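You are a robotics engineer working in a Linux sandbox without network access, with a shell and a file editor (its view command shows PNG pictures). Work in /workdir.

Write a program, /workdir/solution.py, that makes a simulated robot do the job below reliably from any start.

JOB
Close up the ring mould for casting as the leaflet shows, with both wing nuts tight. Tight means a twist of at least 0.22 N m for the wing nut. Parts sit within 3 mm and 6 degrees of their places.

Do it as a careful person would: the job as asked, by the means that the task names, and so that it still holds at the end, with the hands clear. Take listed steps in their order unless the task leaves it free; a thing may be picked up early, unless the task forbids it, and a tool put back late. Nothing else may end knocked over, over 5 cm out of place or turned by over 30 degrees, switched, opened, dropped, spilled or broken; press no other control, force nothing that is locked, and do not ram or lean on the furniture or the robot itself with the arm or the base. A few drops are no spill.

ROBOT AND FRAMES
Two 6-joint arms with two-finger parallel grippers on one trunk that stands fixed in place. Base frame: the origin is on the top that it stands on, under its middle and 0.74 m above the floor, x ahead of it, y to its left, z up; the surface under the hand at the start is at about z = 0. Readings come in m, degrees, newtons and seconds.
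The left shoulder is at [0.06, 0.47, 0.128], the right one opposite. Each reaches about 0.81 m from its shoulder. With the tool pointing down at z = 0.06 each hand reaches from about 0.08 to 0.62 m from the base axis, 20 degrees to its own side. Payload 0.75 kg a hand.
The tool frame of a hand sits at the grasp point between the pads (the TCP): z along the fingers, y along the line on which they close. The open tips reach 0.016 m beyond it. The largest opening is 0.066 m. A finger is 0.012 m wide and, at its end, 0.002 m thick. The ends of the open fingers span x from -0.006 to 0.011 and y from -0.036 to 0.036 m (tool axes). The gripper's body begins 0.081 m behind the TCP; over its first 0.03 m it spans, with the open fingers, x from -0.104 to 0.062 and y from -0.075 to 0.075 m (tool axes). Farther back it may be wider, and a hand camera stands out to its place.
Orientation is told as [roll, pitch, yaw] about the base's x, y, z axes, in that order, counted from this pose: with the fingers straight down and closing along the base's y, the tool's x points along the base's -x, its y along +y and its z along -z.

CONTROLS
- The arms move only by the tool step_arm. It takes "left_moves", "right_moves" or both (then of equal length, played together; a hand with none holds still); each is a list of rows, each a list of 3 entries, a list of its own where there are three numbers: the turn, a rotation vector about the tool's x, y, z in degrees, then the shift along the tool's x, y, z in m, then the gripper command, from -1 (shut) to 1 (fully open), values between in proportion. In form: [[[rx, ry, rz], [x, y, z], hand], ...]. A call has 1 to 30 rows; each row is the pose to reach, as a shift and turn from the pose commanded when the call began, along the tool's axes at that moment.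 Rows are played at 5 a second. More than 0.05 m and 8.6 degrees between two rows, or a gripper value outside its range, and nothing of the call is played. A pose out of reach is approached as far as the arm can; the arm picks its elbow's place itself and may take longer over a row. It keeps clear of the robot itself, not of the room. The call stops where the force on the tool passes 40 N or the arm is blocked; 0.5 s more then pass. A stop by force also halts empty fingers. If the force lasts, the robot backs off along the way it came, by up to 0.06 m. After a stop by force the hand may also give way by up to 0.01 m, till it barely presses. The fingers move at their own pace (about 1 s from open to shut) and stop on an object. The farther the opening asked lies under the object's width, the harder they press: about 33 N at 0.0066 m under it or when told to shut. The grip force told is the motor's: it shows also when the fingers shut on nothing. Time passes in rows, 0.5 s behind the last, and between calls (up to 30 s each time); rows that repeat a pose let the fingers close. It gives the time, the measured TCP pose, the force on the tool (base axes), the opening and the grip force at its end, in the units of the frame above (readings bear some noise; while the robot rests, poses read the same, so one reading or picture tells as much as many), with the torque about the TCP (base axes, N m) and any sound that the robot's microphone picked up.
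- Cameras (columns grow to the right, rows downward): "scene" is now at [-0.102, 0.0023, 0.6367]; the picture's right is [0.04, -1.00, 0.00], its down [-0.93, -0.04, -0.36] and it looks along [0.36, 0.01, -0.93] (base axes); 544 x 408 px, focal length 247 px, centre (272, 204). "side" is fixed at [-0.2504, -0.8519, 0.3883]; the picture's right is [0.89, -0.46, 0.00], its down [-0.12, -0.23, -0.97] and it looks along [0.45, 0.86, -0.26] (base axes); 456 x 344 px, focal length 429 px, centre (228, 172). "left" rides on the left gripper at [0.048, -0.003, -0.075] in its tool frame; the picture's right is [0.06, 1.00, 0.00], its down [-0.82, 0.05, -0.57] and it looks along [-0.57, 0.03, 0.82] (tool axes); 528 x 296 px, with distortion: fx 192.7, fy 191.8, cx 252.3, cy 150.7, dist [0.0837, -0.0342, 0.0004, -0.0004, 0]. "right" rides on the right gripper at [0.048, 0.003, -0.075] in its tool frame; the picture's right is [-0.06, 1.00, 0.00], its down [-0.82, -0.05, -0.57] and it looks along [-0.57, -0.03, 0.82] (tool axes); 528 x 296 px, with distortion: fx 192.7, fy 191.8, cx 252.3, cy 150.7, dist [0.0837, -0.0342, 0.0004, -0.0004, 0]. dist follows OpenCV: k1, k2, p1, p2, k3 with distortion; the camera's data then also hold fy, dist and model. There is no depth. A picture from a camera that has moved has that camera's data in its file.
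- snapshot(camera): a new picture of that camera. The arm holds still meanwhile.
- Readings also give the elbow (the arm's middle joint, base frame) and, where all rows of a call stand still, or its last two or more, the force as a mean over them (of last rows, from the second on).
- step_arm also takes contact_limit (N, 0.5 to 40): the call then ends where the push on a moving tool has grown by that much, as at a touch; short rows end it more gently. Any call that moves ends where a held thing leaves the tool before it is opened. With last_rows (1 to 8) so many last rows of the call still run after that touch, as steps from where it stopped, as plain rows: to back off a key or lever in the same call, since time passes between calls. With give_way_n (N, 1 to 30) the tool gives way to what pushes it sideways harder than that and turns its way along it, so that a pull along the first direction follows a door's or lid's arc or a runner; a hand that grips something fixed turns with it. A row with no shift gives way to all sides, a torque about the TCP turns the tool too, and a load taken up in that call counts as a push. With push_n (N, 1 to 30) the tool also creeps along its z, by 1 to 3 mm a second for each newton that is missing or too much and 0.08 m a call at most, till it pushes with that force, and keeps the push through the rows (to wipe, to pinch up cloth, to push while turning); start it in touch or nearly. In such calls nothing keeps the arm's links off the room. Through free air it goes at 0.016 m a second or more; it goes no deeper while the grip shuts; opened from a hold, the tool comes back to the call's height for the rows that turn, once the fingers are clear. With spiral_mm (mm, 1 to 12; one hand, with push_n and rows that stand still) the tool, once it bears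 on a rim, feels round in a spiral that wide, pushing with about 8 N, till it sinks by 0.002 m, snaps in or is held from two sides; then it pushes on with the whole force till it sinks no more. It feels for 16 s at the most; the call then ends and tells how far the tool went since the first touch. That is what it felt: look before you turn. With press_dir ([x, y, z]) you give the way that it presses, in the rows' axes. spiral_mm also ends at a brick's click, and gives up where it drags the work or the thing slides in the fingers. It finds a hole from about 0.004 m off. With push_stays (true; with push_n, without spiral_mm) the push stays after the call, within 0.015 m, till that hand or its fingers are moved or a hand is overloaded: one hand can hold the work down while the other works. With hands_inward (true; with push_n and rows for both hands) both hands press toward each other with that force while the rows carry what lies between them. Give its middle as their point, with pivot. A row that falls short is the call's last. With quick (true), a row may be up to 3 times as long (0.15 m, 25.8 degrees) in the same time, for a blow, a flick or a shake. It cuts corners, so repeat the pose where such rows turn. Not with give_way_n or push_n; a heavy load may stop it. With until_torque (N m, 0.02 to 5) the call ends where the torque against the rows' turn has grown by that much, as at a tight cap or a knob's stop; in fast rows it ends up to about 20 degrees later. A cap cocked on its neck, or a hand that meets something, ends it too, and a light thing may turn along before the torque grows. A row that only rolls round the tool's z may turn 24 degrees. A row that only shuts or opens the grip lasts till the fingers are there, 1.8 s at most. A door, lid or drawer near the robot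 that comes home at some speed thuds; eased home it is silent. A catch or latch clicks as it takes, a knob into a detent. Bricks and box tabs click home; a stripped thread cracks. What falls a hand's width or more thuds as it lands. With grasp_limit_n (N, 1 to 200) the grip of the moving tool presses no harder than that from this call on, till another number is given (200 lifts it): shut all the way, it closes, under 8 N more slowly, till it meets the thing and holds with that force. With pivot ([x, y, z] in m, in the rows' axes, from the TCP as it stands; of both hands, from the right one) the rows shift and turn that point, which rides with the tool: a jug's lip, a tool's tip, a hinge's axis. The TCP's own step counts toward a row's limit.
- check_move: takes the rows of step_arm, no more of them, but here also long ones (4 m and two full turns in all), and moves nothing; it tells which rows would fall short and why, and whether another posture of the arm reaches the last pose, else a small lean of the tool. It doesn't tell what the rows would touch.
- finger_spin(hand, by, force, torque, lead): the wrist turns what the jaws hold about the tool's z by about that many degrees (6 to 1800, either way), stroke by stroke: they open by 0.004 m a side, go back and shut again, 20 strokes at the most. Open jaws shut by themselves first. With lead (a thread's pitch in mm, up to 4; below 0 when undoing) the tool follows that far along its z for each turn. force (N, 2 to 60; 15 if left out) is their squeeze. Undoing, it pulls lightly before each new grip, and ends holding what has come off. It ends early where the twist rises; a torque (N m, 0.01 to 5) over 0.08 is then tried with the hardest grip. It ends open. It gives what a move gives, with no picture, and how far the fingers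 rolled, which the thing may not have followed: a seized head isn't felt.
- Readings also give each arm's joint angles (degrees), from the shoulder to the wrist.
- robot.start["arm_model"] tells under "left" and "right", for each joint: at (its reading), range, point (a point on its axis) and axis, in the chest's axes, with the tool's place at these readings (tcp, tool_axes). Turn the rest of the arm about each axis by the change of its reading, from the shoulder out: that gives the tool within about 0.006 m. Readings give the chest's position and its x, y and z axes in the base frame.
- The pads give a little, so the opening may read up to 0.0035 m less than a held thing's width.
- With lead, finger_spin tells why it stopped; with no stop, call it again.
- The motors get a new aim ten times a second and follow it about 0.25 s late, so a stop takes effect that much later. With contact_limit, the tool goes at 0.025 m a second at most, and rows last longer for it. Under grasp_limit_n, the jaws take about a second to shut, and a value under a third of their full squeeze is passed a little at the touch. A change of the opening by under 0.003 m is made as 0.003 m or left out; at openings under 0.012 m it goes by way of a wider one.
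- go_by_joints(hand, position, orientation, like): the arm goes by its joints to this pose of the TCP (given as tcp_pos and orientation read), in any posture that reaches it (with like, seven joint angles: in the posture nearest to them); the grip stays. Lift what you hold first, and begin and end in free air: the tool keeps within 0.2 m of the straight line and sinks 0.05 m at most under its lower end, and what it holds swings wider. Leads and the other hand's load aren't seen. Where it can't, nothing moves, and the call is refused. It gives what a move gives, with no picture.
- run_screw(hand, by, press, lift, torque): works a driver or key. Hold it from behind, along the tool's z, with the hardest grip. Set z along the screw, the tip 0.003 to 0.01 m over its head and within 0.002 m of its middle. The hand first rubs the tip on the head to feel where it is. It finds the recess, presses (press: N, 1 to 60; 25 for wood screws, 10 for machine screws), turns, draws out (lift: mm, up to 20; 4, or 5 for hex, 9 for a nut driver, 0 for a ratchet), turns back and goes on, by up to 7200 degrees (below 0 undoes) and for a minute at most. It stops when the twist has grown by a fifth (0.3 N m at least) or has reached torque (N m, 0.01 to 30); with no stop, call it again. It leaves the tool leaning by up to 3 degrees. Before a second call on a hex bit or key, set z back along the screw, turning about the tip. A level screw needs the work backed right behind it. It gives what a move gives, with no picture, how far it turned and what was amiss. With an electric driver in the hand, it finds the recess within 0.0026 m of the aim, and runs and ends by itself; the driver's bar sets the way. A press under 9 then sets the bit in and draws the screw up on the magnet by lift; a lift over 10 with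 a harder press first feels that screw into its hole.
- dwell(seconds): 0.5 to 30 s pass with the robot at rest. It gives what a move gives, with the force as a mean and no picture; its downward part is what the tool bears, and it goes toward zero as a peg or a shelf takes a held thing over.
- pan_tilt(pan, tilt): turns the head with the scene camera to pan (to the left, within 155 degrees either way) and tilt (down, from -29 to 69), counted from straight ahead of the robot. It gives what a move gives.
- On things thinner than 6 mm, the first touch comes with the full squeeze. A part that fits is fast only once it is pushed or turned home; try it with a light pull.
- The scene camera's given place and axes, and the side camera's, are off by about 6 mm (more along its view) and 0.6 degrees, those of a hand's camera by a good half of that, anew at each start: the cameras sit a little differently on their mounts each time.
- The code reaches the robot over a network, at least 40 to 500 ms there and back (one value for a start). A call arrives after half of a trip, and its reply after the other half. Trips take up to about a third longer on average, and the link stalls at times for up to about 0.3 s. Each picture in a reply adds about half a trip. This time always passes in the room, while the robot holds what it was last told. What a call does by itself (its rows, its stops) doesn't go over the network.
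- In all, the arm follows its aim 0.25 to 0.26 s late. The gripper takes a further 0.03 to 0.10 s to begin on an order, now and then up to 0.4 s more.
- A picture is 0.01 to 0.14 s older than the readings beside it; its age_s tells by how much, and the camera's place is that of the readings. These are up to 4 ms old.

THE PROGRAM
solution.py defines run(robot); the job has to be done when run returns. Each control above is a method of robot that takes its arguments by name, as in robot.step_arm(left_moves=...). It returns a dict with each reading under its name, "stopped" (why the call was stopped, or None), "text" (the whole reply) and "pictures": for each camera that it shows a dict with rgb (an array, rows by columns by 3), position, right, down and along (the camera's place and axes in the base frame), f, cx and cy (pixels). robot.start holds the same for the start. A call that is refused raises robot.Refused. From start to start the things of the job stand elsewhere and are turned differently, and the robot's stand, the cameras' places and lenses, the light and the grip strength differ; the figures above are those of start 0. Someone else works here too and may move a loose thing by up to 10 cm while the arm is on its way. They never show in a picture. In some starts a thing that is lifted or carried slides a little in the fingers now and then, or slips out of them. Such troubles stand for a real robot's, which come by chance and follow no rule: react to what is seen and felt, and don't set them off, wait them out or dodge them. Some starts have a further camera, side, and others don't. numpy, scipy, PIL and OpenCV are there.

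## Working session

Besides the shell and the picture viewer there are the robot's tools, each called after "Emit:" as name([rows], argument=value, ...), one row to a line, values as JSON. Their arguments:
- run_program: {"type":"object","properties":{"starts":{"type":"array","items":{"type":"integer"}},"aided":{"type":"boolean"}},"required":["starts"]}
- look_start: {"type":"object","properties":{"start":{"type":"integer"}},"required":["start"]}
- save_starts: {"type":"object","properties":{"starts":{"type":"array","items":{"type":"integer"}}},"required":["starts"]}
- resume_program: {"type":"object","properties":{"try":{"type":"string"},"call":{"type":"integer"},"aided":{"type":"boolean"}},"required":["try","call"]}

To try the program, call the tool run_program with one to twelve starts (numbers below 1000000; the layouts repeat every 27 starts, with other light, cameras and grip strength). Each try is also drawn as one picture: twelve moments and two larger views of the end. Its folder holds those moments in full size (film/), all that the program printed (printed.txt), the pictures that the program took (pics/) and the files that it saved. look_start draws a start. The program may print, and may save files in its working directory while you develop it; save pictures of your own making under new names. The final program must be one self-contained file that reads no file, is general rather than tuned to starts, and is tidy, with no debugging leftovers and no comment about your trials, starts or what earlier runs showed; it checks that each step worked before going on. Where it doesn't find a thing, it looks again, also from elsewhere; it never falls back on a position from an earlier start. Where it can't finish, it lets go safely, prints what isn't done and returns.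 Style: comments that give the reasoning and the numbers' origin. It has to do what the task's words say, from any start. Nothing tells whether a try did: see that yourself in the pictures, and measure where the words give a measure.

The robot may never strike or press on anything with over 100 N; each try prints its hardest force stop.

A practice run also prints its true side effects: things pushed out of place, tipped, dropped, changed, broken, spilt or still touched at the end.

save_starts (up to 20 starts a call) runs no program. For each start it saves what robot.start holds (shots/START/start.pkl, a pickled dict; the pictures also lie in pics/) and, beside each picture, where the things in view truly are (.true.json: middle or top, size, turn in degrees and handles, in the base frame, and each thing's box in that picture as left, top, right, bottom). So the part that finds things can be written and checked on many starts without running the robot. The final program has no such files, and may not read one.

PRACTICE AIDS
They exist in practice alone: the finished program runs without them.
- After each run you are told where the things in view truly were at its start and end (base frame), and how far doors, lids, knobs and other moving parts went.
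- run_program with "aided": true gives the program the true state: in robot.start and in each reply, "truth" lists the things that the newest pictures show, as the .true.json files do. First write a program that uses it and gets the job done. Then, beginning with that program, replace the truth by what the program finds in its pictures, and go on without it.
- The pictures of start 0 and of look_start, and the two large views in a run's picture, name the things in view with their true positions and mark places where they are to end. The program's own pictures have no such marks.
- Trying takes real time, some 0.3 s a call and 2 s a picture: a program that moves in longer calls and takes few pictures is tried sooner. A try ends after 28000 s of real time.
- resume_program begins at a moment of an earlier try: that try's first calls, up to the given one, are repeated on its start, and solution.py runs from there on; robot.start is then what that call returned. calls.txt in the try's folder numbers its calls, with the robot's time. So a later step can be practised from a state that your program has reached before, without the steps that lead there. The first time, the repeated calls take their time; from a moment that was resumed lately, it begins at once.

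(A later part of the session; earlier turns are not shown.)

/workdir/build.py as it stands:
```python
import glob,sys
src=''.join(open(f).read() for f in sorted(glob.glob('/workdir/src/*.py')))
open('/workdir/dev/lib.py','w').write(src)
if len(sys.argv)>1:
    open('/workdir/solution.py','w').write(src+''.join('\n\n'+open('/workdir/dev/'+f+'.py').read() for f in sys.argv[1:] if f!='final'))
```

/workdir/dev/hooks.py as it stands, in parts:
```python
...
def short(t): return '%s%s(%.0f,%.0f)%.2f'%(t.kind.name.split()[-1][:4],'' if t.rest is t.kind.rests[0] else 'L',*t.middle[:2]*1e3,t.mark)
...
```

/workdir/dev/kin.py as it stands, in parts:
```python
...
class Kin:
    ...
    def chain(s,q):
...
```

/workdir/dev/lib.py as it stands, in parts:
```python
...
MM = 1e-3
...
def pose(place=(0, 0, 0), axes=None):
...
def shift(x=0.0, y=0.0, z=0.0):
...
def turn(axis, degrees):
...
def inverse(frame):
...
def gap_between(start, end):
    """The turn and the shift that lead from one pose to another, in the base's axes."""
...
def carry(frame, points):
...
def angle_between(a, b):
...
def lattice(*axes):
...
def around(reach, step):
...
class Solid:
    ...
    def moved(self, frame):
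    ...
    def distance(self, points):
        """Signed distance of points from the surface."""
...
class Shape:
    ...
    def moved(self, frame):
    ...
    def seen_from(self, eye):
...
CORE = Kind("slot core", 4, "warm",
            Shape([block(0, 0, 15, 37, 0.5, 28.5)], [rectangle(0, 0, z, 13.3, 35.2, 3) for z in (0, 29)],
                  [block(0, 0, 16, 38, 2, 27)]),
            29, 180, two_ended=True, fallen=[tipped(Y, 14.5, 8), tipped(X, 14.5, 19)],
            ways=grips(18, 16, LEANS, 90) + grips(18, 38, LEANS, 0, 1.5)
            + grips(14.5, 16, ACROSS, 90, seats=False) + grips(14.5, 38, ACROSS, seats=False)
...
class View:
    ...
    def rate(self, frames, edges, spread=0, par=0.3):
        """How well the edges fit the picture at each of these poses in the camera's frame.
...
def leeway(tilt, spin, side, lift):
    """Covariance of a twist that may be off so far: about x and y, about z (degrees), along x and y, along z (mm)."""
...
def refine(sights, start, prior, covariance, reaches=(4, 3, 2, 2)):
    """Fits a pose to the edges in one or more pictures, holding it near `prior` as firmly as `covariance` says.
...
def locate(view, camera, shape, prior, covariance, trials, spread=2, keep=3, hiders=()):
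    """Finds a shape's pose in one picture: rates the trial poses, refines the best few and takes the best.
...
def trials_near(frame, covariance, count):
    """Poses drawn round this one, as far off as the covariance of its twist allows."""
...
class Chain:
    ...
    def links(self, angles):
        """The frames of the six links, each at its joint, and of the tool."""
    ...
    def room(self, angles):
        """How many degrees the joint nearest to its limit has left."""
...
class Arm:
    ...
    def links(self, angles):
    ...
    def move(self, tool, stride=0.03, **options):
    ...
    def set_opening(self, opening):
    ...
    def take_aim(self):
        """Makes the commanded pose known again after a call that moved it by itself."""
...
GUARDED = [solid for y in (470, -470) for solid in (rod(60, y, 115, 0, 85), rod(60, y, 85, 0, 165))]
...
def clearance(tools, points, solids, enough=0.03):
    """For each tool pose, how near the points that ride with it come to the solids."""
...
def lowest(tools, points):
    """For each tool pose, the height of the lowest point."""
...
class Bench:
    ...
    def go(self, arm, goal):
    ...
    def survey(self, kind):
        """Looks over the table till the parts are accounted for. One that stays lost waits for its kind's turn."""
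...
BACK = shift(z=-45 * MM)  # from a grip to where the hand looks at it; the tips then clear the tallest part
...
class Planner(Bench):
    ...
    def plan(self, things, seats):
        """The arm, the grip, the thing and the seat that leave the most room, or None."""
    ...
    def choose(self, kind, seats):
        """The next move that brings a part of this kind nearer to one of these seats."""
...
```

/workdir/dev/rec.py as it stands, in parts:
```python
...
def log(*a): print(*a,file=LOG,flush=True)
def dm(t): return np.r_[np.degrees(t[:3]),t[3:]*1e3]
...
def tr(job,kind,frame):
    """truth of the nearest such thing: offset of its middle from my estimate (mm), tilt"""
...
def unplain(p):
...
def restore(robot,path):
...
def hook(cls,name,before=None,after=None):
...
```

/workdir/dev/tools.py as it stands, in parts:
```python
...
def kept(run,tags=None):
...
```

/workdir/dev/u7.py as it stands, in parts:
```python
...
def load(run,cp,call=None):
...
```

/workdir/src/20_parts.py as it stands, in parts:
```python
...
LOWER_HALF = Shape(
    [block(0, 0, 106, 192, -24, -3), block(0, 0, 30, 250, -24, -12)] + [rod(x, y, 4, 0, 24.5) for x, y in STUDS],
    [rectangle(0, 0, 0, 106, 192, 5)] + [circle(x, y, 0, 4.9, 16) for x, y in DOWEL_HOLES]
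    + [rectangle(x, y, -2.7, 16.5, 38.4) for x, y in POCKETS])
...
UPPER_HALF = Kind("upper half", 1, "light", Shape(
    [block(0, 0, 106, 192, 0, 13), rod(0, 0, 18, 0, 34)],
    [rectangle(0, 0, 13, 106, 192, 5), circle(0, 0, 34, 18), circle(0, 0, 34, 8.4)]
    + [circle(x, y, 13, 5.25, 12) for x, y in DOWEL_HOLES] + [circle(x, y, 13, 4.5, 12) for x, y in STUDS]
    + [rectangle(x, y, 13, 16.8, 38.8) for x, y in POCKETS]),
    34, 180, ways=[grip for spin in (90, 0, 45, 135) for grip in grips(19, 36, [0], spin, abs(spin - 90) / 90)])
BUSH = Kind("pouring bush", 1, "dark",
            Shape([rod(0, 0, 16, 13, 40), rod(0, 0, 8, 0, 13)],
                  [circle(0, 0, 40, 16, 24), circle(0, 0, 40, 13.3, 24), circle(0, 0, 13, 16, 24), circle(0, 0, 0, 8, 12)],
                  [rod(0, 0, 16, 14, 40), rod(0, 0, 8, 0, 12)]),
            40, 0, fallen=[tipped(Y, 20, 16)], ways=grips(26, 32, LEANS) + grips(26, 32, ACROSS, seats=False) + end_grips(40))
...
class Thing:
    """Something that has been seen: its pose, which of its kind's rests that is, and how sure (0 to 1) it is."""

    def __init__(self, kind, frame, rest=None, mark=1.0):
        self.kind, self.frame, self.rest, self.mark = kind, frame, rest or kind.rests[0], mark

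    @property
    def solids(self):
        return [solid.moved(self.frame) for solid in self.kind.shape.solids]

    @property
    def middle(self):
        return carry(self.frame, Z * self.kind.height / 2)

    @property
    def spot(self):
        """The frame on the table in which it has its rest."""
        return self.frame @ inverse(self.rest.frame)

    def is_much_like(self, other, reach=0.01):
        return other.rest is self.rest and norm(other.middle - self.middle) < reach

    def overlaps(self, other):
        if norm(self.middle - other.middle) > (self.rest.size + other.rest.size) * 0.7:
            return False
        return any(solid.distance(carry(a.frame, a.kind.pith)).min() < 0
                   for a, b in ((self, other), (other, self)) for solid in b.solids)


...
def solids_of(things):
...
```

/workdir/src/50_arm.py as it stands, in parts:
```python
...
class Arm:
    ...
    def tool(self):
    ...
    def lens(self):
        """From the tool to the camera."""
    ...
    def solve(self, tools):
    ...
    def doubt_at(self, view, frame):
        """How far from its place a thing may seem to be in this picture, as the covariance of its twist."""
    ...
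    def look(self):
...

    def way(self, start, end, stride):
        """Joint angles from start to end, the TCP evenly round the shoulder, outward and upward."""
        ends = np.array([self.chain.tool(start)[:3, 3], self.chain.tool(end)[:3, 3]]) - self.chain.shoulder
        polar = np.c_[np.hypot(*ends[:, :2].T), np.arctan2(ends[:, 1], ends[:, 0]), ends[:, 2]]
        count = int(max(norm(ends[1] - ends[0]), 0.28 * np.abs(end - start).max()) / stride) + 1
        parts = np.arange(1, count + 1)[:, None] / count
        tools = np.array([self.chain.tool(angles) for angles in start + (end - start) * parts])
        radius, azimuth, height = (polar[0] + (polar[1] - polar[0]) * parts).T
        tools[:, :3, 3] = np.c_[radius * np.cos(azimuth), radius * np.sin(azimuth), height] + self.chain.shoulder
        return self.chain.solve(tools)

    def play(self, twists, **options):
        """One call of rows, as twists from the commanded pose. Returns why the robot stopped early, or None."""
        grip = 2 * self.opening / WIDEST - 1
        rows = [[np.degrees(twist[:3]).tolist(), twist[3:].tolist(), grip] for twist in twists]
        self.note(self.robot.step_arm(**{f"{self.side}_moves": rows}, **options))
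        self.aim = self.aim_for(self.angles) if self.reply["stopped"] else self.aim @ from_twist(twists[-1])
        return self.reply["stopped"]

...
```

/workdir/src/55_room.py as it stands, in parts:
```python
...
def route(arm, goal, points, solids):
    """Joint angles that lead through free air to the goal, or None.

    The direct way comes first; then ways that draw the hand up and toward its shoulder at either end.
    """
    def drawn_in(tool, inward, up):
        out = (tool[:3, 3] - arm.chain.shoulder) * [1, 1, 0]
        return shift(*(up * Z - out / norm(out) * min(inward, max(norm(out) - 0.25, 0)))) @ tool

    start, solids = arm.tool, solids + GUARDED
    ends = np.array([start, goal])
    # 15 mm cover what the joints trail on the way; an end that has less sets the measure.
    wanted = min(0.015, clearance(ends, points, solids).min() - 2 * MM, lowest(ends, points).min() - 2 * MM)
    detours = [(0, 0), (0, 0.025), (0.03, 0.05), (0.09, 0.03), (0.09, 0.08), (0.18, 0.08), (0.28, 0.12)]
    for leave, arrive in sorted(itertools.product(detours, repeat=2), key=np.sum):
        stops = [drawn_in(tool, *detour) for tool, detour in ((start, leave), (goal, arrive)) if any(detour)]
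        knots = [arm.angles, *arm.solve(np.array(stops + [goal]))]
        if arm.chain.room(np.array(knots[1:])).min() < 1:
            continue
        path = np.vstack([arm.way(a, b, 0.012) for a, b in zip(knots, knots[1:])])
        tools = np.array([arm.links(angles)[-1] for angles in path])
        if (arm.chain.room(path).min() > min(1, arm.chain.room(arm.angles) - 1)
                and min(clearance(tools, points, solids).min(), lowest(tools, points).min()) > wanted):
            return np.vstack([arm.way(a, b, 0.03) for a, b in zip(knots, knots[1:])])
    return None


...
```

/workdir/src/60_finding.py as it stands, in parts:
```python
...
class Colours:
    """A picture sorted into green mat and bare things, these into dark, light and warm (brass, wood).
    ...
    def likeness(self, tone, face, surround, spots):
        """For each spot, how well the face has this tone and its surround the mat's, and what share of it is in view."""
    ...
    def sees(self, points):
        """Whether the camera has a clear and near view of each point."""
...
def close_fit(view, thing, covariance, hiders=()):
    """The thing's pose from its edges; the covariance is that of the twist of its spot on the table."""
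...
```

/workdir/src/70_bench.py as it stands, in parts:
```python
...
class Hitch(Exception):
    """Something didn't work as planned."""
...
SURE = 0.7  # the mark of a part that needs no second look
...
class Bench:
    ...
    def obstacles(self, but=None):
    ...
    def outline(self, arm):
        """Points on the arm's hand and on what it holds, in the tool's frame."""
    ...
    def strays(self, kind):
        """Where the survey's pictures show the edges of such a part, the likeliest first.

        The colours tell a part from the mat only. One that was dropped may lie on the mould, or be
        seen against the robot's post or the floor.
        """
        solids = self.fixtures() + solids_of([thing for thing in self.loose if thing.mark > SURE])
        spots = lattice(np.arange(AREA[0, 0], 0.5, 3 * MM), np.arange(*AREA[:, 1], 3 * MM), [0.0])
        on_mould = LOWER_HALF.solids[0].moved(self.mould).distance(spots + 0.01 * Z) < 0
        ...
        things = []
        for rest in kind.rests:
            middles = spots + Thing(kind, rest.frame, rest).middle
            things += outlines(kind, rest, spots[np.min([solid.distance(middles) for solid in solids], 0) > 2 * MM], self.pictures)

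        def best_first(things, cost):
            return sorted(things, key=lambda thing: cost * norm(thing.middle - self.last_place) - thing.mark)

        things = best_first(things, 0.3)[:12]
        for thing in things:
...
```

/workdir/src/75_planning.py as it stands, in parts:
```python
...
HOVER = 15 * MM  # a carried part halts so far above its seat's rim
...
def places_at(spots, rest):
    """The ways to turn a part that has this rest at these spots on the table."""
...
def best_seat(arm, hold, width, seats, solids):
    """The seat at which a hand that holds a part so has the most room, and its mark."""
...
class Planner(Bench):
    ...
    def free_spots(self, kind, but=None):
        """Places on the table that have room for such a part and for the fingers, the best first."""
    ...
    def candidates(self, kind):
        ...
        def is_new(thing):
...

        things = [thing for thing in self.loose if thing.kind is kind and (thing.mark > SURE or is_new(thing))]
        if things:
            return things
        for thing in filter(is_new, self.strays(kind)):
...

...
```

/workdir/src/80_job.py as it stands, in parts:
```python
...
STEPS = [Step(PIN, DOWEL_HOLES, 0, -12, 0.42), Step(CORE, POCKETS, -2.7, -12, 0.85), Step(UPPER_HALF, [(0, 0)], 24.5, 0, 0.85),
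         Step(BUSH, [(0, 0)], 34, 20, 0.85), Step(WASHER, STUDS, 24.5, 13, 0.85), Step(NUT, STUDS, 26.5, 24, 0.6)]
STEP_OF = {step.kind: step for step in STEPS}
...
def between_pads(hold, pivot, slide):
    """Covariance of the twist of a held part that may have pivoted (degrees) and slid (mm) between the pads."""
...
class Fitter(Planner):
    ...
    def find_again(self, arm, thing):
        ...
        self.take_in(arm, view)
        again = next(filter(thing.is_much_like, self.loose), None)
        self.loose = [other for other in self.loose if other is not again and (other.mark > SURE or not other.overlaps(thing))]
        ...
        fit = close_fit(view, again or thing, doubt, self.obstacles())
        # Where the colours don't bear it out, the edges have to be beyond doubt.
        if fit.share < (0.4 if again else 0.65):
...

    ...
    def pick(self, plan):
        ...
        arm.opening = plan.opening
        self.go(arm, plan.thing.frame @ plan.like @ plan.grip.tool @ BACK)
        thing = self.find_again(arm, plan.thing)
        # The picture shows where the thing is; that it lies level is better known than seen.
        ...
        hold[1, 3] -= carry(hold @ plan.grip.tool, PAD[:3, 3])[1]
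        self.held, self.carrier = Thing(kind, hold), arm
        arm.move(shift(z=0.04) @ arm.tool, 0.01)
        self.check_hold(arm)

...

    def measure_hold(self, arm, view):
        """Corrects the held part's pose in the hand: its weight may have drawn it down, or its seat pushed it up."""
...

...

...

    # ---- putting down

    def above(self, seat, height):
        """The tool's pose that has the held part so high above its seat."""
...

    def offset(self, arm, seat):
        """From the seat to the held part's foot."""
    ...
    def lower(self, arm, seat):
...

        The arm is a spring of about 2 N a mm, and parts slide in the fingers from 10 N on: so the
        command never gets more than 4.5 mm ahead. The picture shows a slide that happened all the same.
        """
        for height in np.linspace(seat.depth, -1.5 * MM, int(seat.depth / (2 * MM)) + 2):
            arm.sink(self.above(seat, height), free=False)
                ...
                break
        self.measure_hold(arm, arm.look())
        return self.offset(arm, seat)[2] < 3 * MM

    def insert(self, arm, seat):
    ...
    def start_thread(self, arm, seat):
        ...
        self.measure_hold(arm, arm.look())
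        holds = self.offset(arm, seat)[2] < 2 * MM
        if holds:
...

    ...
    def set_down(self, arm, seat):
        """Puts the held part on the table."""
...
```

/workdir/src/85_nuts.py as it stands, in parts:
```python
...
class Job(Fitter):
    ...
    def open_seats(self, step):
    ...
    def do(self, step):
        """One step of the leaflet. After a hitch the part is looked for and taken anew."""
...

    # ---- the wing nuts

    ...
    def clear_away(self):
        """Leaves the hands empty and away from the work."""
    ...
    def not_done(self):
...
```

```bash
cd /workdir; cat > dev/edit.py <<'E'
def sub(f,a,b):
    s=open('/workdir/src/'+f).read(); assert s.count(a)==1,(f,a,s.count(a)); open('/workdir/src/'+f,'w').write(s.replace(a,b))
def between(f,a,b,new):
    s=open('/workdir/src/'+f).read(); assert s.count(a)==1,(f,a,s.count(a)); i=s.index(a); j=s.index(b,i); open('/workdir/src/'+f,'w').write(s[:i]+new+s[j:])
E
cd dev; python3 - <<'E'
from edit import *
# --- in-hand
between('80_job.py','    def measure_hold(self, arm, view):','    # ---- putting down','''    def slid_holds(self, arm, view, way, slides):
        """The held part's poses in the hand had it slid so far this way (base axes), and how each fits the picture."""
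        kind, hold = self.held.kind, self.held.frame
        holds = inverse(arm.tool) @ np.array([pose(slide * way) for slide in slides]) @ arm.tool @ hold
        return holds, view.rate(inverse(arm.lens) @ holds, kind.shape.seen_from(carry(inverse(hold), arm.lens[:3, 3])))

    def note_hold(self, arm, doubt):
        """Looks at the gripped part before it is lifted.

        One picture can't tell a shift along the pads from a shift in height. Now the height is known,
        so the picture settles the former; whatever changes later is the latter.
        """
        way, slides = np.cross(arm.tool[:3, 1], Z), around(8 * MM, 0.25 * MM)
        holds, marks = self.slid_holds(arm, arm.look(), way / norm(way), slides)
        self.held.frame = holds[np.argmax(marks - 0.025 * (slides / doubt) ** 2)]

    def measure_hold(self, arm, view):
        """Corrects the held part's pose in the hand if its weight, or a thread, has drawn it down."""
        kind, slides = self.held.kind, np.arange(-1, 12.1, 0.25) * MM
        holds, marks = self.slid_holds(arm, view, -Z, slides)
        # The light on the chamfers changes, which passes for a slide of a millimetre or two.
        far = slides > 2.4 * MM
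        if marks[far].max() > marks[slides < 1.1 * MM].max() + 0.05:
            self.held.frame = holds[far][marks[far].argmax()]

        def fit_within(pivot, slide, count, **options):
            hold = self.held.frame
            doubt = between_pads(hold, pivot, slide)
            return locate(view, arm.lens, kind.shape, hold, doubt, trials_near(hold, doubt, count), **options)

        if kind is UPPER_HALF:  # it is long enough to show how it is turned, too
            self.held.frame = fit_within(1.5, 0.7, 200).frame
        elif kind is BUSH:  # it may have stood askew; its rims are believed where they leave no doubt of that
            close, free = fit_within(0.5, 0.3, 50, spread=1, keep=5), fit_within(4, 1.5, 1500, spread=1, keep=5)
            if free.share >= max(0.9, close.share + 0.2):
                self.held.frame = free.frame

''')
sub('80_job.py','''        self.held, self.carrier = Thing(kind, hold), arm
''','''        self.held, self.carrier = Thing(kind, hold), arm
        self.note_hold(arm, MM if thing.rest is kind.rests[0] else 3 * MM)  # the ends of a fallen part show poorly
''')
between('80_job.py','''        The arm is a spring of about 2 N a mm''','''        for height in np.linspace''','''        The arm is a spring of about 2 N a mm, and parts slide in the fingers from 10 N on: so the
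        command never gets more than 4.5 mm ahead. A part on its seat's rim is at least 7 mm above home.
        """
''')
sub('80_job.py','''        self.measure_hold(arm, arm.look())
        return self.offset(arm, seat)[2] < 3 * MM
''','''        return self.offset(arm, seat)[2] < 4.5 * MM
''')
sub('80_job.py','holds = self.offset(arm, seat)[2] < 2 * MM','holds = self.offset(arm, seat)[2] < 2.5 * MM')
# --- tilted upper half
sub('20_parts.py','''    def is_much_like(self''','''    @property
    def lies_level(self):
        return angle_between(self.spot[:3, 2], Z) < 1

    def is_much_like(self''')
open('/workdir/src/60_finding.py','a').write('''

def propped(kind, place, pictures):
    """Fits of a large part near this place that need not lie level, since it may have come down on something."""
    rest, span = kind.rests[0], around(0.21, 0.015)
    frames = np.array([shift(place[0] + x, place[1] + y, z) @ turn(Z, yaw)
                       for x, y, z, yaw in lattice(span, span, (0.01, 0.04), range(0, 180, 10))])
    marks = np.zeros(len(frames))
    for colours in pictures:
        tone = np.multiply(*colours.likeness(kind.tone, rest.face[:30], rest.surround[:30], frames))
        if (likely := tone > 0.05).any():
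            view = colours.view
            marks[likely] += tone[likely] / 2 + view.rate(inverse(view.camera) @ frames[likely], kind.shape.edges[::2], 6)

    def sights(frame):
        return [(view, view.camera, kind.shape.seen_from(carry(inverse(frame), view.camera[:3, 3]))) for view in views]

    for _ in range(5):
        frame = frames[marks.argmax()]
        # The next start has to differ from this one by 4 cm, or by as much at 10 cm from its middle.
        marks[norm((frames - frame)[:, :3, [0, 3]] * [0.1, 1], axis=(1, 2)) < 0.04] = -np.inf
        if views := [colours.view for colours in pictures if colours.sees(frame[None, :3, 3])[0]]:
            for scale, spread in ((1, 6), (0.5, 4), (0.25, 2)):
                trials = trials_near(frame, scale ** 2 * leeway(8, 6, 12, 15), 3000)
                frame = trials[np.argmax(sum(view.rate(inverse(camera) @ trials, edges, spread)
                                             for view, camera, edges in sights(frame)))]
            frame, _, share = refine(sights(frame), frame, frame, leeway(3, 3, 5, 5), (5, 4, 3, 2, 2))
            yield Thing(kind, frame, rest, share)
''')
open('/workdir/src/70_bench.py','a').write('''
    def dropped_half(self):
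        """The upper half as the survey's pictures show it, or None. It is so large that it seldom lands on the bare mat."""
        pictures = [Colours(colours.view, solids_of(self.others)) for colours in self.pictures
                    if norm(colours.view.camera[:2, 3] - self.last_place[:2]) < 0.3]
        # The lower half has much the same outline.
        block = LOWER_HALF.solids[0].moved(self.mould)
        things = [thing for thing in propped(UPPER_HALF, self.last_place, pictures)
                  if thing.mark > 0.6 and block.distance(thing.frame[:3, 3]) > 0]
        return max(things, key=lambda thing: thing.mark, default=None)
''')
sub('75_planning.py','''        things = [thing for thing in self.loose if thing.kind is kind and (thing.mark > SURE or is_new(thing))]
''','''        if kind is UPPER_HALF and self.pictures and (half := self.dropped_half()):
            self.loose = [other for other in self.loose if other.kind is not kind] + [half]
            return [half]
        things = [thing for thing in self.loose if thing.kind is kind and (thing.mark > SURE or is_new(thing))]
''')
between('80_job.py','''        again = next(filter(thing.is_much_like, self.loose), None)''','''        # Where the colours don't''','''        again = next(filter(thing.is_much_like, self.loose), None) if thing.lies_level else None
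        self.loose = [other for other in self.loose if other is not again and not other.overlaps(thing)]
        doubt = leeway(0.05, 4 if len(thing.rest.yaws) > 1 else 0.01, 3, 0.3) if thing.lies_level else leeway(1.5, 2, 3, 2)
        fit = close_fit(view, again or thing, doubt + arm.doubt_at(view, thing.spot), self.obstacles())
''')
# --- routes
between('50_arm.py','    def way(self, start, end, stride):','    def play(','''    def way(self, start, end, stride, by_joints=False):
        """Joint angles from start to end. The TCP goes evenly round the shoulder, outward and upward, or else the joints do."""
        ends = np.array([self.chain.tool(start)[:3, 3], self.chain.tool(end)[:3, 3]]) - self.chain.shoulder
        count = int(max(norm(ends[1] - ends[0]), 0.28 * np.abs(end - start).max()) / stride) + 1
        parts = np.arange(1, count + 1)[:, None] / count
        path = start + (end - start) * parts
        if by_joints:
            return path
        tools = np.array([self.chain.tool(angles) for angles in path])
        polar = np.c_[np.hypot(*ends[:, :2].T), np.arctan2(ends[:, 1], ends[:, 0]), ends[:, 2]]
        radius, azimuth, height = (polar[0] + (polar[1] - polar[0]) * parts).T
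        tools[:, :3, 3] = np.c_[radius * np.cos(azimuth), radius * np.sin(azimuth), height] + self.chain.shoulder
        return self.chain.solve(tools)

''')
sub('55_room.py','''    The direct way comes first; then ways that draw the hand up and toward its shoulder at either end.
''','''    The direct way comes first; then ways that draw the hand up and toward its shoulder at either end.
    Ways by the joints come last: they swing wider, but can't take a joint to its limit.
''')
sub('55_room.py','''    for leave, arrive in sorted(itertools.product(detours, repeat=2), key=np.sum):
''','''    pairs = sorted(itertools.product(detours, repeat=2), key=np.sum)
    for by_joints, (leave, arrive) in itertools.product((False, True), pairs):
''')
sub('55_room.py','arm.way(a, b, 0.012)','arm.way(a, b, 0.012, by_joints)')
sub('55_room.py','arm.way(a, b, 0.03)','arm.way(a, b, 0.03, by_joints)')
between('85_nuts.py','''        for rest in kind.rests:
            places = places_at(self.free''','''    # ---- the wing nuts''','''        for rest in kind.rests:
            places = places_at(self.free_spots(kind)[:6], rest)
            place, mark = best_seat(arm, self.held.frame, arm.width, places, self.obstacles()) if places else (None, -np.inf)
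            if mark > -np.inf and route(arm, self.above(place, HOVER), self.outline(arm), self.obstacles()) is not None:
                return self.set_down(arm, place)
        raise Hitch(f"there is no place to put the {kind.name} down")

''')
E
cd ..; python3 build.py; python3 dev/u7.py 2>&1 | grep -E "True|False"
```

```text
-4.473142624985671 [0.12 0.16 0.  ] [100.14 -27.63  50.03 -61.44  63.24  99.38] False
-2.6324647576468774 [0.32 0.13 0.01] [ 60.34 -35.32  55.41  24.98  43.11 136.37] True
-inf [0.32 0.01 0.02] [  76.73  -37.46  106.66 -137.88   75.29 -102.84] True
```

```bash
cd /workdir; cat > dev/u10.py <<'E'
from u7 import *
job=load('035_start12',249,333);arm=job.arms[0];arm.opening=0
k=list(kept('runs/035_start12',['held']))[-1];job.held=unplain(k[3]);job.carrier=arm
job.loose=[t for t in job.loose if t.kind is not CORE]
places=places_at(job.free_spots(CORE)[:6],CORE.rests[0]);place,mark=best_seat(arm,job.held.frame,arm.width,places,job.obstacles())
goal=job.above(place,HOVER);pts=job.outline(arm);solids=job.obstacles()+GUARDED
def drawn_in(tool, inward, up):
    out = (tool[:3, 3] - arm.chain.shoulder) * [1, 1, 0]
    return shift(*(up * Z - out / norm(out) * min(inward, max(norm(out) - 0.25, 0)))) @ tool
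print(clearance(np.array([arm.tool,goal]),pts,solids))
for lv,ar in itertools.product([(0,0.025),(0.03,0.05),(0.09,0.08),(0.28,0.12)],repeat=2):
    knots=[arm.angles,*arm.solve(np.array([drawn_in(arm.tool,*lv),drawn_in(goal,*ar),goal]))]
    o=[]
    for a,b in zip(knots,knots[1:]):
        p=arm.way(a,b,0.012,True);T=np.array([arm.links(x)[-1] for x in p]);o.append((round(arm.chain.room(p).min()),round(clearance(T,pts,solids).min()*1e3),round(lowest(T,pts).min()*1e3)))
    print(lv,ar,o)
E
python3 dev/u10.py
```

```text
[0.02 0.01]
(0, 0.025) (0, 0.025) [(14, 25, 46), (15, -10, -35), (19, 13, 15)]
(0, 0.025) (0.03, 0.05) [(14, 25, 46), (15, -16, -19), (19, -11, 15)]
(0, 0.025) (0.09, 0.08) [(14, 25, 46), (15, -16, -3), (19, -17, 15)]
(0, 0.025) (0.28, 0.12) [(14, 25, 46), (15, -4, 35), (19, -17, 15)]
(0.03, 0.05) (0, 0.025) [(15, 22, 49), (16, -10, -23), (19, 13, 15)]
(0.03, 0.05) (0.03, 0.05) [(15, 22, 49), (16, -16, -8), (19, -11, 15)]
(0.03, 0.05) (0.09, 0.08) [(15, 22, 49), (16, -16, 12), (19, -17, 15)]
(0.03, 0.05) (0.28, 0.12) [(15, 22, 49), (16, 11, 49), (19, -17, 15)]
(0.09, 0.08) (0, 0.025) [(17, 18, 46), (18, -10, -8), (19, 13, 15)]
(0.09, 0.08) (0.03, 0.05) [(17, 18, 46), (18, -16, 8), (19, -11, 15)]
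(0.09, 0.08) (0.09, 0.08) [(17, 18, 46), (18, -17, 27), (19, -17, 15)]
(0.09, 0.08) (0.28, 0.12) [(17, 18, 46), (18, 30, 64), (19, -17, 15)]
(0.28, 0.12) (0, 0.025) [(16, 20, 46), (17, -7, 20), (19, 13, 15)]
(0.28, 0.12) (0.03, 0.05) [(16, 20, 46), (17, -15, 36), (19, -11, 15)]
(0.28, 0.12) (0.09, 0.08) [(16, 20, 46), (17, -16, 52), (19, -17, 15)]
(0.28, 0.12) (0.28, 0.12) [(16, 20, 46), (17, 30, 80), (19, -17, 15)]
```

```bash
cd /workdir/dev; python3 - <<'E'
from edit import *
sub('55_room.py','(0.09, 0.08), (0.18, 0.08)','(0, 0.12), (0.09, 0.08), (0.18, 0.08)')
between('85_nuts.py','''        for rest in kind.rests:
            places = places_at(self.free''','''    # ---- the wing nuts''','''        solids = self.obstacles()
        for rest in kind.rests:
            options = [best_seat(arm, self.held.frame, arm.width, places_at([spot], rest), solids)
                       for spot in self.free_spots(kind)]
            for place, mark in sorted(options, key=lambda option: -option[1]):
                if mark > -np.inf and route(arm, self.above(place, HOVER), self.outline(arm), solids) is not None:
                    return self.set_down(arm, place)
        raise Hitch(f"there is no place to put the {kind.name} down")

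''')
sub('80_job.py','''        self.go(arm, plan.thing.frame @ plan.like @ plan.grip.tool @ BACK)
''','''        planned = plan.thing.frame @ plan.like @ plan.grip.tool
        try:
            self.go(arm, planned @ BACK)
        except Hitch:
            self.failed.append((arm, planned))
            raise
''')
E
cd ..; cat >> dev/hooks.py <<'E'
hook(Fitter,'note_hold',lambda j,*a:j.held.frame.copy(),lambda r,b,j,arm,d:log('  noted',dm(gap_between(arm.tool@b,arm.tool@j.held.frame))[3:],tr(j,j.held.kind,arm.tool@j.held.frame)))
hook(Bench,'dropped_half',lambda *a:time.process_time(),lambda r,b,j:log('  DROPPED HALF',r and (short(r),'tilt %.1f z %.1f'%(angle_between(r.frame[:3,2],Z),r.frame[2,3]*1e3),tr(j,r.kind,r.frame)),len(j.pictures),'%.0fs'%(time.process_time()-b)))
E
cat > dev/n8.py <<'E'
def main(robot):
    job=restore(robot,'/workdir/runs/035_start26/cp/271.pkl')
    for a in job.arms: a.take_aim()
    step=STEP_OF[UPPER_HALF]
    for x,y,yaw in ((0.147,-0.137,4),(0.15,-0.05,20),(0.22,-0.1,50),(0.16,0.03,10),(0.1,-0.22,90)):
        log('=== DROP AT',x,y,yaw)
        for _ in range(4):
            try:
                job.survey(UPPER_HALF);plan=job.choose(UPPER_HALF,job.open_seats(step));job.pick(plan);arm=plan.arm
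                job.measure_hold(arm,arm.look())
                goals=np.array([shift(x,y,0.062)@turn(Z,yaw+s)@inverse(job.held.frame) for s in(0,180)])
                job.go(arm,goals[arm.chain.room(arm.solve(goals)).argmax()]);arm.set_opening(0.06);arm.set_opening(0.06);job.held=None;job.last_place=arm.tool[:3,3]+[0.03,0.04,0]
                arm.move(shift(z=0.04)@arm.tool);job.failed=[];job.refuted=[]
                break
            except Hitch as h: log('trouble',h)
    for step in STEPS[2:]: job.do(step)
    job.clear_away();print(job.not_done())
E
python3 build.py rec hooks n8; python3 dev/u7.py 2>&1 | grep -E "True|False"; grep -n "" runs/035_start26/calls.txt | sed -n '270,273p' | cut -c1-150
```

```text
-4.473142624985671 [0.12 0.16 0.  ] [100.14 -27.63  50.03 -61.44  63.24  99.38] False
-2.6324647576468774 [0.32 0.13 0.01] [ 60.34 -35.32  55.41  24.98  43.11 136.37] True
-inf [0.32 0.01 0.02] [  76.73  -37.46  106.66 -137.88   75.29 -102.84] True
270:270 455.0 s step_arm
271:271 455.1 s snapshot
272:272 460.2 s step_arm
273:273 464.0 s step_arm
```

Emit:
resume_program(try="035_start26", call=271, aided=true)

```text
start 26: the program ran to its end; ended at 1767 s after 572 calls; force stops 0; side effects: none; picture: runs/036_start26/film.png
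truly, at the start (base frame, m): dowel pin middle [0.255, 0.348, 0.016], turned 179.0 degrees; slot core middle [0.188, 0.166, 0.015], turned -128.0 degrees; slot core middle [0.036, 0.132, 0.015], turned -154.0 degrees; slot core middle [-0.045, 0.216, 0.015], turned 103.0 degrees; slot core middle [0.239, 0.025, 0.015], turned -49.0 degrees; upper mould half middle [0.118, -0.253, 0.017], turned 103.0 degrees; pouring bush middle [-0.022, 0.131, 0.02], turned -55.0 degrees; thick washer middle [0.105, 0.21, 0.003], turned -25.0 degrees; thick washer middle [0.263, 0.124, 0.003], turned 101.0 degrees; wing nut middle [0.199, -0.079, 0.011], turned 54.0 degrees; wing nut middle [0.008, -0.238, 0.011], turned -119.0 degrees; raw d-ring middle [0.253, -0.625, 0.027], turned -90.0 degrees; raw rectangle ring middle [0.21, -0.625, 0.025], turned -90.0 degrees; dowel holder middle [0.206, 0.32, 0.008], turned -90.0 degrees; aluminium ingot middle [0.451, 0.395, 0.016], turned 3.0 degrees; raw slider middle [0.167, -0.625, 0.026], turned -90.0 degrees
truly, at the end (base frame, m): dowel pin middle [0.109, -0.029, 0.028], turned 12.0 degrees; dowel pin middle [0.183, 0.129, 0.028], turned -141.0 degrees; slot core middle [0.118, 0.015, 0.027], turned -90.0 degrees; slot core middle [0.174, 0.015, 0.027], turned 90.0 degrees; slot core middle [0.174, 0.085, 0.027], turned -90.0 degrees; slot core middle [0.118, 0.085, 0.027], turned -90.0 degrees; upper mould half middle [0.146, 0.05, 0.041], turned 90.0 degrees; pouring bush middle [0.146, 0.05, 0.064], turned -145.0 degrees; thick washer middle [0.146, 0.129, 0.039], turned -105.0 degrees; thick washer middle [0.146, -0.029, 0.039], turned -34.0 degrees; wing nut middle [0.208, -0.099, 0.008], turned -13.0 degrees; wing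 nut middle [0.146, -0.029, 0.058], turned -169.0 degrees; mould leaflet middle [0.42, -0.047, 0.133], turned -90.0 degrees; dowel holder middle [0.206, 0.32, 0.008], turned -90.0 degrees; aluminium ingot middle [0.446, 0.47, 0.016], turned -2.0 degrees; aluminium ingot middle [0.451, 0.395, 0.016], turned 3.0 degrees
ble or Hitch(f"no hand got a {step.kind.name} to its seat")
  File "solution.py", line 1919, in do
    plan = self.choose(step.kind, self.open_seats(step))
  File "solution.py", line 2110, in g
    try: r=f(*a,**k)
           ~^^^^^^^^
  File "solution.py", line 1613, in choose
    raise Hitch(f"no hand can take a {kind.name} to its seat")
<run_path>.Hitch: no hand can take a wing nut to its seat
```

```bash
cd /workdir; grep -vE "^  (sight|take_in|lined)|^CHECK" runs/036_start26/log.txt | cut -c1-170 | head -130
```

```text
=== DROP AT 0.147 -0.137 4
PLAN upper half right -5.1 lean 0 cost 0.0 open 50 half(112,-250)0.96 -> [142.96  49.41  23.97] 0.1s call 273
  again [-0.09 -0.15 -0.02  1.75 -4.57 -0.32] sh 0.97 mk 0.36 from plan [-0.09 -0.15 -0.4   1.27 -3.21 -0.32] T[ 0.7 -0.7  0.3] tilt 0 yaw 103.0
  reached [-0.28  0.04 -0.09 -0.27 -0.48 -0.56] [ 0.4 -0.4  1.7]
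  noted [0. 0. 0.] T[ 1.1 -0.7  0.3] tilt 0 yaw 103.0
  picked 0.0357 28.9 hold [ 0.19 -0.26 -0.19 -0.67 -0.06 -0.67]
  hold [ 0.24  0.24 -0.06 -0.06  0.23 -0.31] 0.0357 T[ 1.1 -0.2  0.3] tilt 0 yaw 102.0
=== DROP AT 0.15 -0.05 20
surveyed ['bush(-24,131)1.07', 'wash(102,210)1.03', 'wash(260,123)0.98', 'nut(4,-238)0.94']
  DROPPED HALF ('half(148,-139)0.76', 'tilt 7.3 z 12.0', 'T[ 0.8 -0.4  0.1] tilt 7 yaw 95.0') 16 9s
PLAN upper half right -5.2 lean 0 cost 0.0 open 50 half(148,-139)0.76 -> [142.96  49.41  23.97] 8.8s call 342
  again [-0.12 -0.31 -0.13  0.25 -0.33  0.12] sh 0.99 mk 0.38 from plan [-0.12 -0.31 -0.13  0.25 -0.33  0.12] T[ 0.6 -0.1 -0. ] tilt 7 yaw 95.0
  reached [-0.13  0.06 -0.07  0.39  0.47 -0.67] [ 0.4 -0.5  2.1]
  noted [0. 0. 0.] T[ 0.7 -0.1 -0. ] tilt 7 yaw 95.0
  picked 0.0357 29.1 hold [ 0.16 -0.03 -0.08  0.54 -0.05 -0.94]
  hold [ 0.37  0.41 -0.   -0.14  0.36 -0.35] 0.0357 T[1.7 0.1 0.8] tilt 7 yaw 95.0
=== DROP AT 0.22 -0.1 50
surveyed ['bush(-24,131)1.09', 'wash(102,210)1.03', 'nut(4,-237)0.97', 'wash(260,123)0.88']
  DROPPED HALF ('half(159,-77)0.82', 'tilt 19.9 z 32.5', 'T[ 0.9 -0.9  0.4] tilt 20 yaw 106.0') 16 8s
PLAN upper half right -5.2 lean 0 cost 0.0 open 50 half(159,-77)0.82 -> [142.96  49.41  23.97] 8.3s call 422
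  again [ 0.01  0.64 -0.03  0.26 -0.2   0.57] sh 0.89 mk 0.36 from plan [ 0.01  0.64 -0.03  0.26 -0.2   0.57] T[ 0.4 -0.7 -0.1] tilt 20 yaw 106.0
  reached [ 0.31 -0.28  0.16  0.08  1.27  1.  ] [0.3 0.7 2.8]
  noted [-0.07  0.24  0.  ] T[ 1.5  0.1 -0.1] tilt 20 yaw 106.0
  picked 0.0357 29.0 hold [ 0.18 -0.31  0.27 -1.47 -0.06  0.15]
  hold [ 0.14 -0.    0.   -0.03  0.02 -0.82] 0.0357 T[ 1.7 -0.6  0.3] tilt 19 yaw 105.0
=== DROP AT 0.16 0.03 10
surveyed ['wash(102,210)1.04', 'bush(-24,131)0.98', 'nut(4,-238)0.96', 'wash(260,123)0.92']
  DROPPED HALF ('half(212,-109)0.88', 'tilt 8.0 z 15.2', 'T[ 0.8 -0.5 -0.1] tilt 8 yaw 144.0') 16 9s
PLAN upper half right -5.8 lean 0 cost 0.0 open 50 half(212,-109)0.88 -> [142.96  49.41  23.97] 8.7s call 500
  again [-0.1   0.05 -0.13  0.27  0.05 -0.17] sh 0.95 mk 0.38 from plan [-0.1   0.05 -0.13  0.27  0.05 -0.17] T[ 0.5 -0.6  0.1] tilt 8 yaw 144.0
  reached [ 0.11  0.08 -0.19  0.02  0.04  0.48] [ 0.3 -0.7  2. ]
  noted [-0.2   0.15  0.  ] T[ 0.8 -0.6  0.1] tilt 8 yaw 145.0
  picked 0.0357 29.2 hold [-0.07  0.12 -0.19 -0.02  0.02 -0.11]
  hold [ 0.14  0.31  0.1  -0.29  0.15 -0.32] 0.0357 T[ 1.3 -0.2  0.2] tilt 7 yaw 144.0
=== DROP AT 0.1 -0.22 90
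surveyed ['wash(102,210)1.04', 'bush(-24,131)1.01', 'nut(4,-238)1.01', 'wash(260,123)0.98', 'nutL(204,-98)0.89']
  DROPPED HALF ('half(159,29)0.88', 'tilt 2.2 z 46.6', 'T[0.5 0.5 0.4] tilt 2 yaw 100.0') 16 5s
PLAN upper half right -5.5 lean 0 cost 0.0 open 50 half(159,29)0.88 -> [142.96  49.41  23.97] 4.7s call 577
  again [ 0.54 -0.23 -0.28 -0.07  0.2  -0.6 ] sh 0.98 mk 0.36 from plan [ 0.54 -0.23 -0.28 -0.07  0.2  -0.6 ] T[0.7 0.4 1. ] tilt 2 yaw 100.0
  reached [ 0.04 -0.06  0.1   0.19  0.44  1.87] [-0.2  1.5  2.9]
  noted [-0.05  0.25 -0.  ] T[1.  0.2 1. ] tilt 2 yaw 101.0
  picked 0.0357 28.8 hold [ 0.02  0.22  0.2   0.78 -0.01  0.38]
  hold [ 0.13  0.24  0.03 -0.23  0.52 -0.51] 0.0357 T[ 1.8 -0.4  1.6] tilt 3 yaw 101.0
surveyed ['half(95,-216)0.76', 'bush(-24,131)1.01', 'wash(102,209)0.99', 'wash(260,123)0.98', 'nutL(204,-98)0.97', 'nut(-72,-200)0.61']
  DROPPED HALF ('half(98,-216)0.84', 'tilt 0.4 z -0.2', 'T[ 0.6 -0.1  0.2] tilt 0 yaw -3.0') 3 6s
PLAN upper half right -5.2 lean 0 cost 0.0 open 50 half(98,-216)0.84 -> [142.96  49.41  23.97] 6.6s call 601
HITCH in find_again : the upper half isn't where it was t 1327.8 call 603
surveyed ['half(103,-293)0.75', 'bush(-24,131)1.01', 'wash(102,209)0.99', 'wash(260,123)0.98', 'nutL(204,-99)1.01', 'nut(-73,-200)0.73']
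  DROPPED HALF ('half(104,-294)0.91', 'tilt 0.3 z 0.0', 'T[ 0.8 -1.  -0. ] tilt 0 yaw -2.0') 2 3s
PLAN upper half right -6.9 lean 0 cost 1.0 open 50 half(104,-294)0.91 -> [142.96  49.41  23.97] 3.3s call 606
  again [ 0.24  0.11  0.07 -0.3  -0.21 -0.28] sh 0.99 mk 0.40 from plan [ 0.24  0.11  0.07 -0.3  -0.21 -0.28] T[ 1.  -0.7  0.2] tilt 0 yaw -2.0
  reached [-0.01 -0.08 -0.07  0.51  0.7   0.02] [0.2 0.5 2.2]
  noted [ 0. -0.  0.] T[ 1.  -0.7  0.2] tilt 0 yaw -2.0
  picked 0.0357 28.8 hold [-0.08  0.1   0.04 -0.14  0.03 -1.17]
  hold [ 0.03  0.43 -0.04 -0.48 -0.01 -0.48] 0.0357 T[ 1.4 -0.8  1.5] tilt 1 yaw 90.0
  lowered [-0.53  0.3  -1.12] [-1.3  0.5  4. ]
  seat [-0.14  0.02 -0.04  0.19  0.02 -0.26] sh 0.85 mk 0.29 T[ 0.  0. -0.] tilt 0 yaw 90.0 t 1389.5
PLAN pouring bush left -5.1 lean 0 cost 0.0 open 46 bush(-24,131)1.01 -> [142.96  49.41  43.97] 0.1s call 640
  again [ 0.08  0.07  0.01 -0.4   0.48 -0.44] sh 0.96 mk 0.38 from plan [ 0.08  0.07  0.01 -0.93  0.12 -0.44] T[ 0.1 -0.3  0.4] tilt 0 yaw -55.0
  reached [ 0.4  -0.18  0.06  0.21  0.63 -1.26] [-0.1  1.   1.2]
  noted [-0.12  0.22  0.  ] T[ 0.6 -0.9  0.4] tilt 0 yaw -54.0
  picked 0.0313 29.7 hold [-0.24  0.35 -0.04  0.27  0.11 -1.36]
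  hold [0. 0. 0. 0. 0. 0.] 0.0313 T[-0.5  0.   0.4] tilt 0 yaw -145.0
  lowered [-0.09 -0.3  -0.46] [ 0.7 -1.   7.5]
  seat [ 0.33  0.36 -0.07  0.24  0.11 -0.35] sh 0.95 mk 0.46 T[0. 0. 0.] tilt 0 yaw -145.0 t 1453.5
PLAN washer left -8.9 lean 0 cost 0.0 open 38 wash(101,209)1.06 -> [143.21 128.41  36.97] 4.0s call 675
  again [-0.01 -0.    0.    0.18 -0.35 -0.13] sh 0.85 mk 0.38 from plan [-0.01 -0.    0.    0.84  0.95 -0.13] T[ 0.7 -0.3  0.6] tilt 0 yaw -25.0
  reached [-0.01 -0.15  0.01  0.13 -0.2   0.1 ] [ 1.  -0.5  2.1]
  noted [ 0.13 -0.48  0.  ] T[0.7 0.7 0.6] tilt 0 yaw -26.0
  picked 0.0225 29.1 hold [-0.04  0.16 -0.08 -0.63  0.   -0.62]
  stud [ 0.    0.   -0.    0.77 -0.46  0.  ] sh 0.67 mk 0.20 [ 0.77 -0.46]
  hold [0. 0. 0. 0. 0. 0.] 0.0225 T[0.8 0.8 0.3] tilt 0 yaw -101.0
  BLOCKED [ 1.1  -0.95 10.67] [ 0.  2. 14.]
  hold [-0.  -0.  -0.   0.   0.  -2.5] 0.0225 T[1.1 0.4 3.2] tilt 4 yaw -102.0
  BLOCKED [-0.26 -0.63  6.94] [-1.7  4.3 13.1]
  hold [0. 0. 0. 0. 0. 0.] 0.0224 T[0.8 1.1 3.8] tilt 10 yaw -104.0
  BLOCKED [ 0.07 -0.57  6.79] [-1.   2.2 15.7]
  hold [0. 0. 0. 0. 0. 0.] 0.0224 T[0.6 1.2 3.4] tilt 12 yaw -104.0
  lowered [-0.87 -0.43 -1.63] [-1.1 -1.8  1.8]
  seat [-0.05 -0.02  0.   -0.73  0.62 -0.25] sh 0.92 mk 0.62 T[-0.8  0.5 -0.5] tilt 0 yaw -105.0 t 1538.1
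PLAN washer left -8.9 lean 0 cost 0.0 open 38 wash(260,123)0.98 -> [142.72 -29.59  36.97] 2.7s call 739
  again [-0.    0.02 -0.   -0.22 -0.12 -0.2 ] sh 0.83 mk 0.34 from plan [-0.    0.02 -0.   -0.01  0.21 -0.2 ] T[-0.1  0.1  0.7] tilt 0 yaw 101.0
  reached [ 0.11  0.1  -0.12 -0.    0.04 -0.45] [ 1.  -0.2  4.6]
  noted [-0.48  0.13  0.  ] T[ 1.3 -0.3  0.7] tilt 0 yaw 101.0
  picked 0.0227 29.1 hold [-0.11 -0.08  0.49 -0.97  0.01 -0.57]
  stud [ 0.    0.   -0.    0.26 -0.44 -0.  ] sh 1.00 mk 0.31 [ 0.26 -0.44]
  hold [0. 0. 0. 0. 0. 0.] 0.0227 T[0.7 0.7 0.5] tilt 0 yaw -34.0
  lowered [ 0.04  0.45 -1.3 ] [-0.1  0.8  8. ]
  seat [-0.03 -0.04  0.   -0.56  0.37 -0.71] sh 1.00 mk 0.58 T[-0.3  0.4 -0.5] tilt 0 yaw -34.0 t 1588.7
PLAN wing nut right -5.4 lean 0 cost 0.0 open 30 nut(-73,-200)0.73 -> [142.97 -30.03  47.97] 0.0s call 773
HITCH in find_again : the wing nut isn't where it was t 1600.3 call 778
surveyed ['nutL(205,-97)0.98', 'nutL(-55,-199)0.95']
PLAN wing nut right -16.6 lean 55 cost 6.7 open 53 nutL(-55,-199)0.95 -> [  80. -120.    0.] STOPOVER 36.7s call 780
  again [-0.02 -0.05 -1.17 -0.79 -0.44 -0.21] sh 0.64 mk 0.32 from plan [-0.02 -0.05 -1.06 -1.13 -0.25 -0.2 ] T[-0.3  0.4  0.2] tilt 90 yaw -159.0
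  reached [-0.13 -0.02  0.02  0.57  0.24 -1.2 ] [ 0.6 -0.3  1.6]
HITCH in pick : the fingers missed the wing nut t 1650.0 call 790
surveyed ['nutL(205,-97)0.98', 'nutL(-65,-215)0.80']
PLAN wing nut right -16.6 lean 55 cost 6.7 open 53 nutL(-65,-215)0.80 -> [ 140. -160.    0.] STOPOVER 48.3s call 793
  again [-0.03 -0.07 -2.41 -0.22 -0.27  0.03] sh 0.60 mk 0.28 from plan [-0.03 -0.07 -1.89 -0.92 -0.52  0.04] T[-1.3  0.  -0.1] tilt 90 yaw -138.0
  reached [-0.04  0.12  0.04 -0.62  0.35  0.08] [-0.2  0.4  1.9]
  noted [-0.5   0.56  0.  ] T[ 0.2  0.5 -0.1] tilt 90 yaw -138.0
  picked 0.0384 29.1 hold [-0.03  0.15  0.11  0.07  0.02 -0.64]
  hold [0. 0. 0. 0. 0. 0.] 0.0384 T[ 0.6 -0.1  0.3] tilt 1 yaw -151.0
  lowered [ 1.1   1.08 -0.4 ] [ 0.5 -1.2  5.7]
  set down
PLAN wing nut right -5.4 lean 0 cost 0.0 open 30 nut(140,-160)1.00 -> [142.97 -30.03  47.97] 0.1s call 815
  again [ 0.05  0.04 -0.33  0.48  0.06 -0.2 ] sh 0.93 mk 0.33 from plan [ 0.05  0.04 -1.66  1.71  1.51 -0.2 ] T[-0.4 -0.1  0.7] tilt 0 yaw -151.0
  reached [ 0.03  0.05 -0.31 -0.14  0.07 -0.34] [-0.4  1.3  2. ]
  noted [-0.75 -0.08  0.  ] T[ 0.3 -0.   0.7] tilt 0 yaw -151.0
  picked 0.0153 28.7 hold [ 0.12 -0.03  0.29  0.6  -0.02 -0.62]
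  hold [0. 0. 0. 0. 0. 0.] 0.0153 T[ 1.   0.2 -0.3] tilt 0 yaw 10.0
  lowered [-0.59  0.28  0.08] [-1.1  0.8 10.3]
  hold [0. 0. 0. 0. 0. 0.] 0.0153 T[ 2.5 -0.4  0.1] tilt 0 yaw -169.0
  thread [-2.71  0.88 -0.55] [ 0.  -0.9 -1.5] 0.0153 89.6582872749763
  seat [ 0.16 -0.12  0.55 -0.89  0.28 -0.88] sh 0.76 mk 0.19 T[-0.3  0.4 -0.5] tilt 0 yaw -169.0 t 1767.1
HITCH in choose : no hand can take a wing nut to its seat t 1767.1 call 843
HITCH in choose : no hand can take a wing nut to its seat t 1767.1 call 843
HITCH in choose : no hand can take a wing nut to its seat t 1767.1 call 843
HITCH in choose : no hand can take a wing nut to its seat t 1767.1 call 843
HITCH in choose : no hand can take a wing nut to its seat t 1767.1 call 843
HITCH in choose : no hand can take a wing nut to its seat t 1767.1 call 843
HITCH in choose : no hand can take a wing nut to its seat t 1767.1 call 843
HITCH in choose : no hand can take a wing nut to its seat t 1767.1 call 843
Traceback (most recent call last):
  File "solution.py", line 2121, in run
    try: main(r)
         ~~~~^^^
  File "solution.py", line 2188, in main
    for step in STEPS[2:]: job.do(step)
                           ~~~~~~^^^^^^
```

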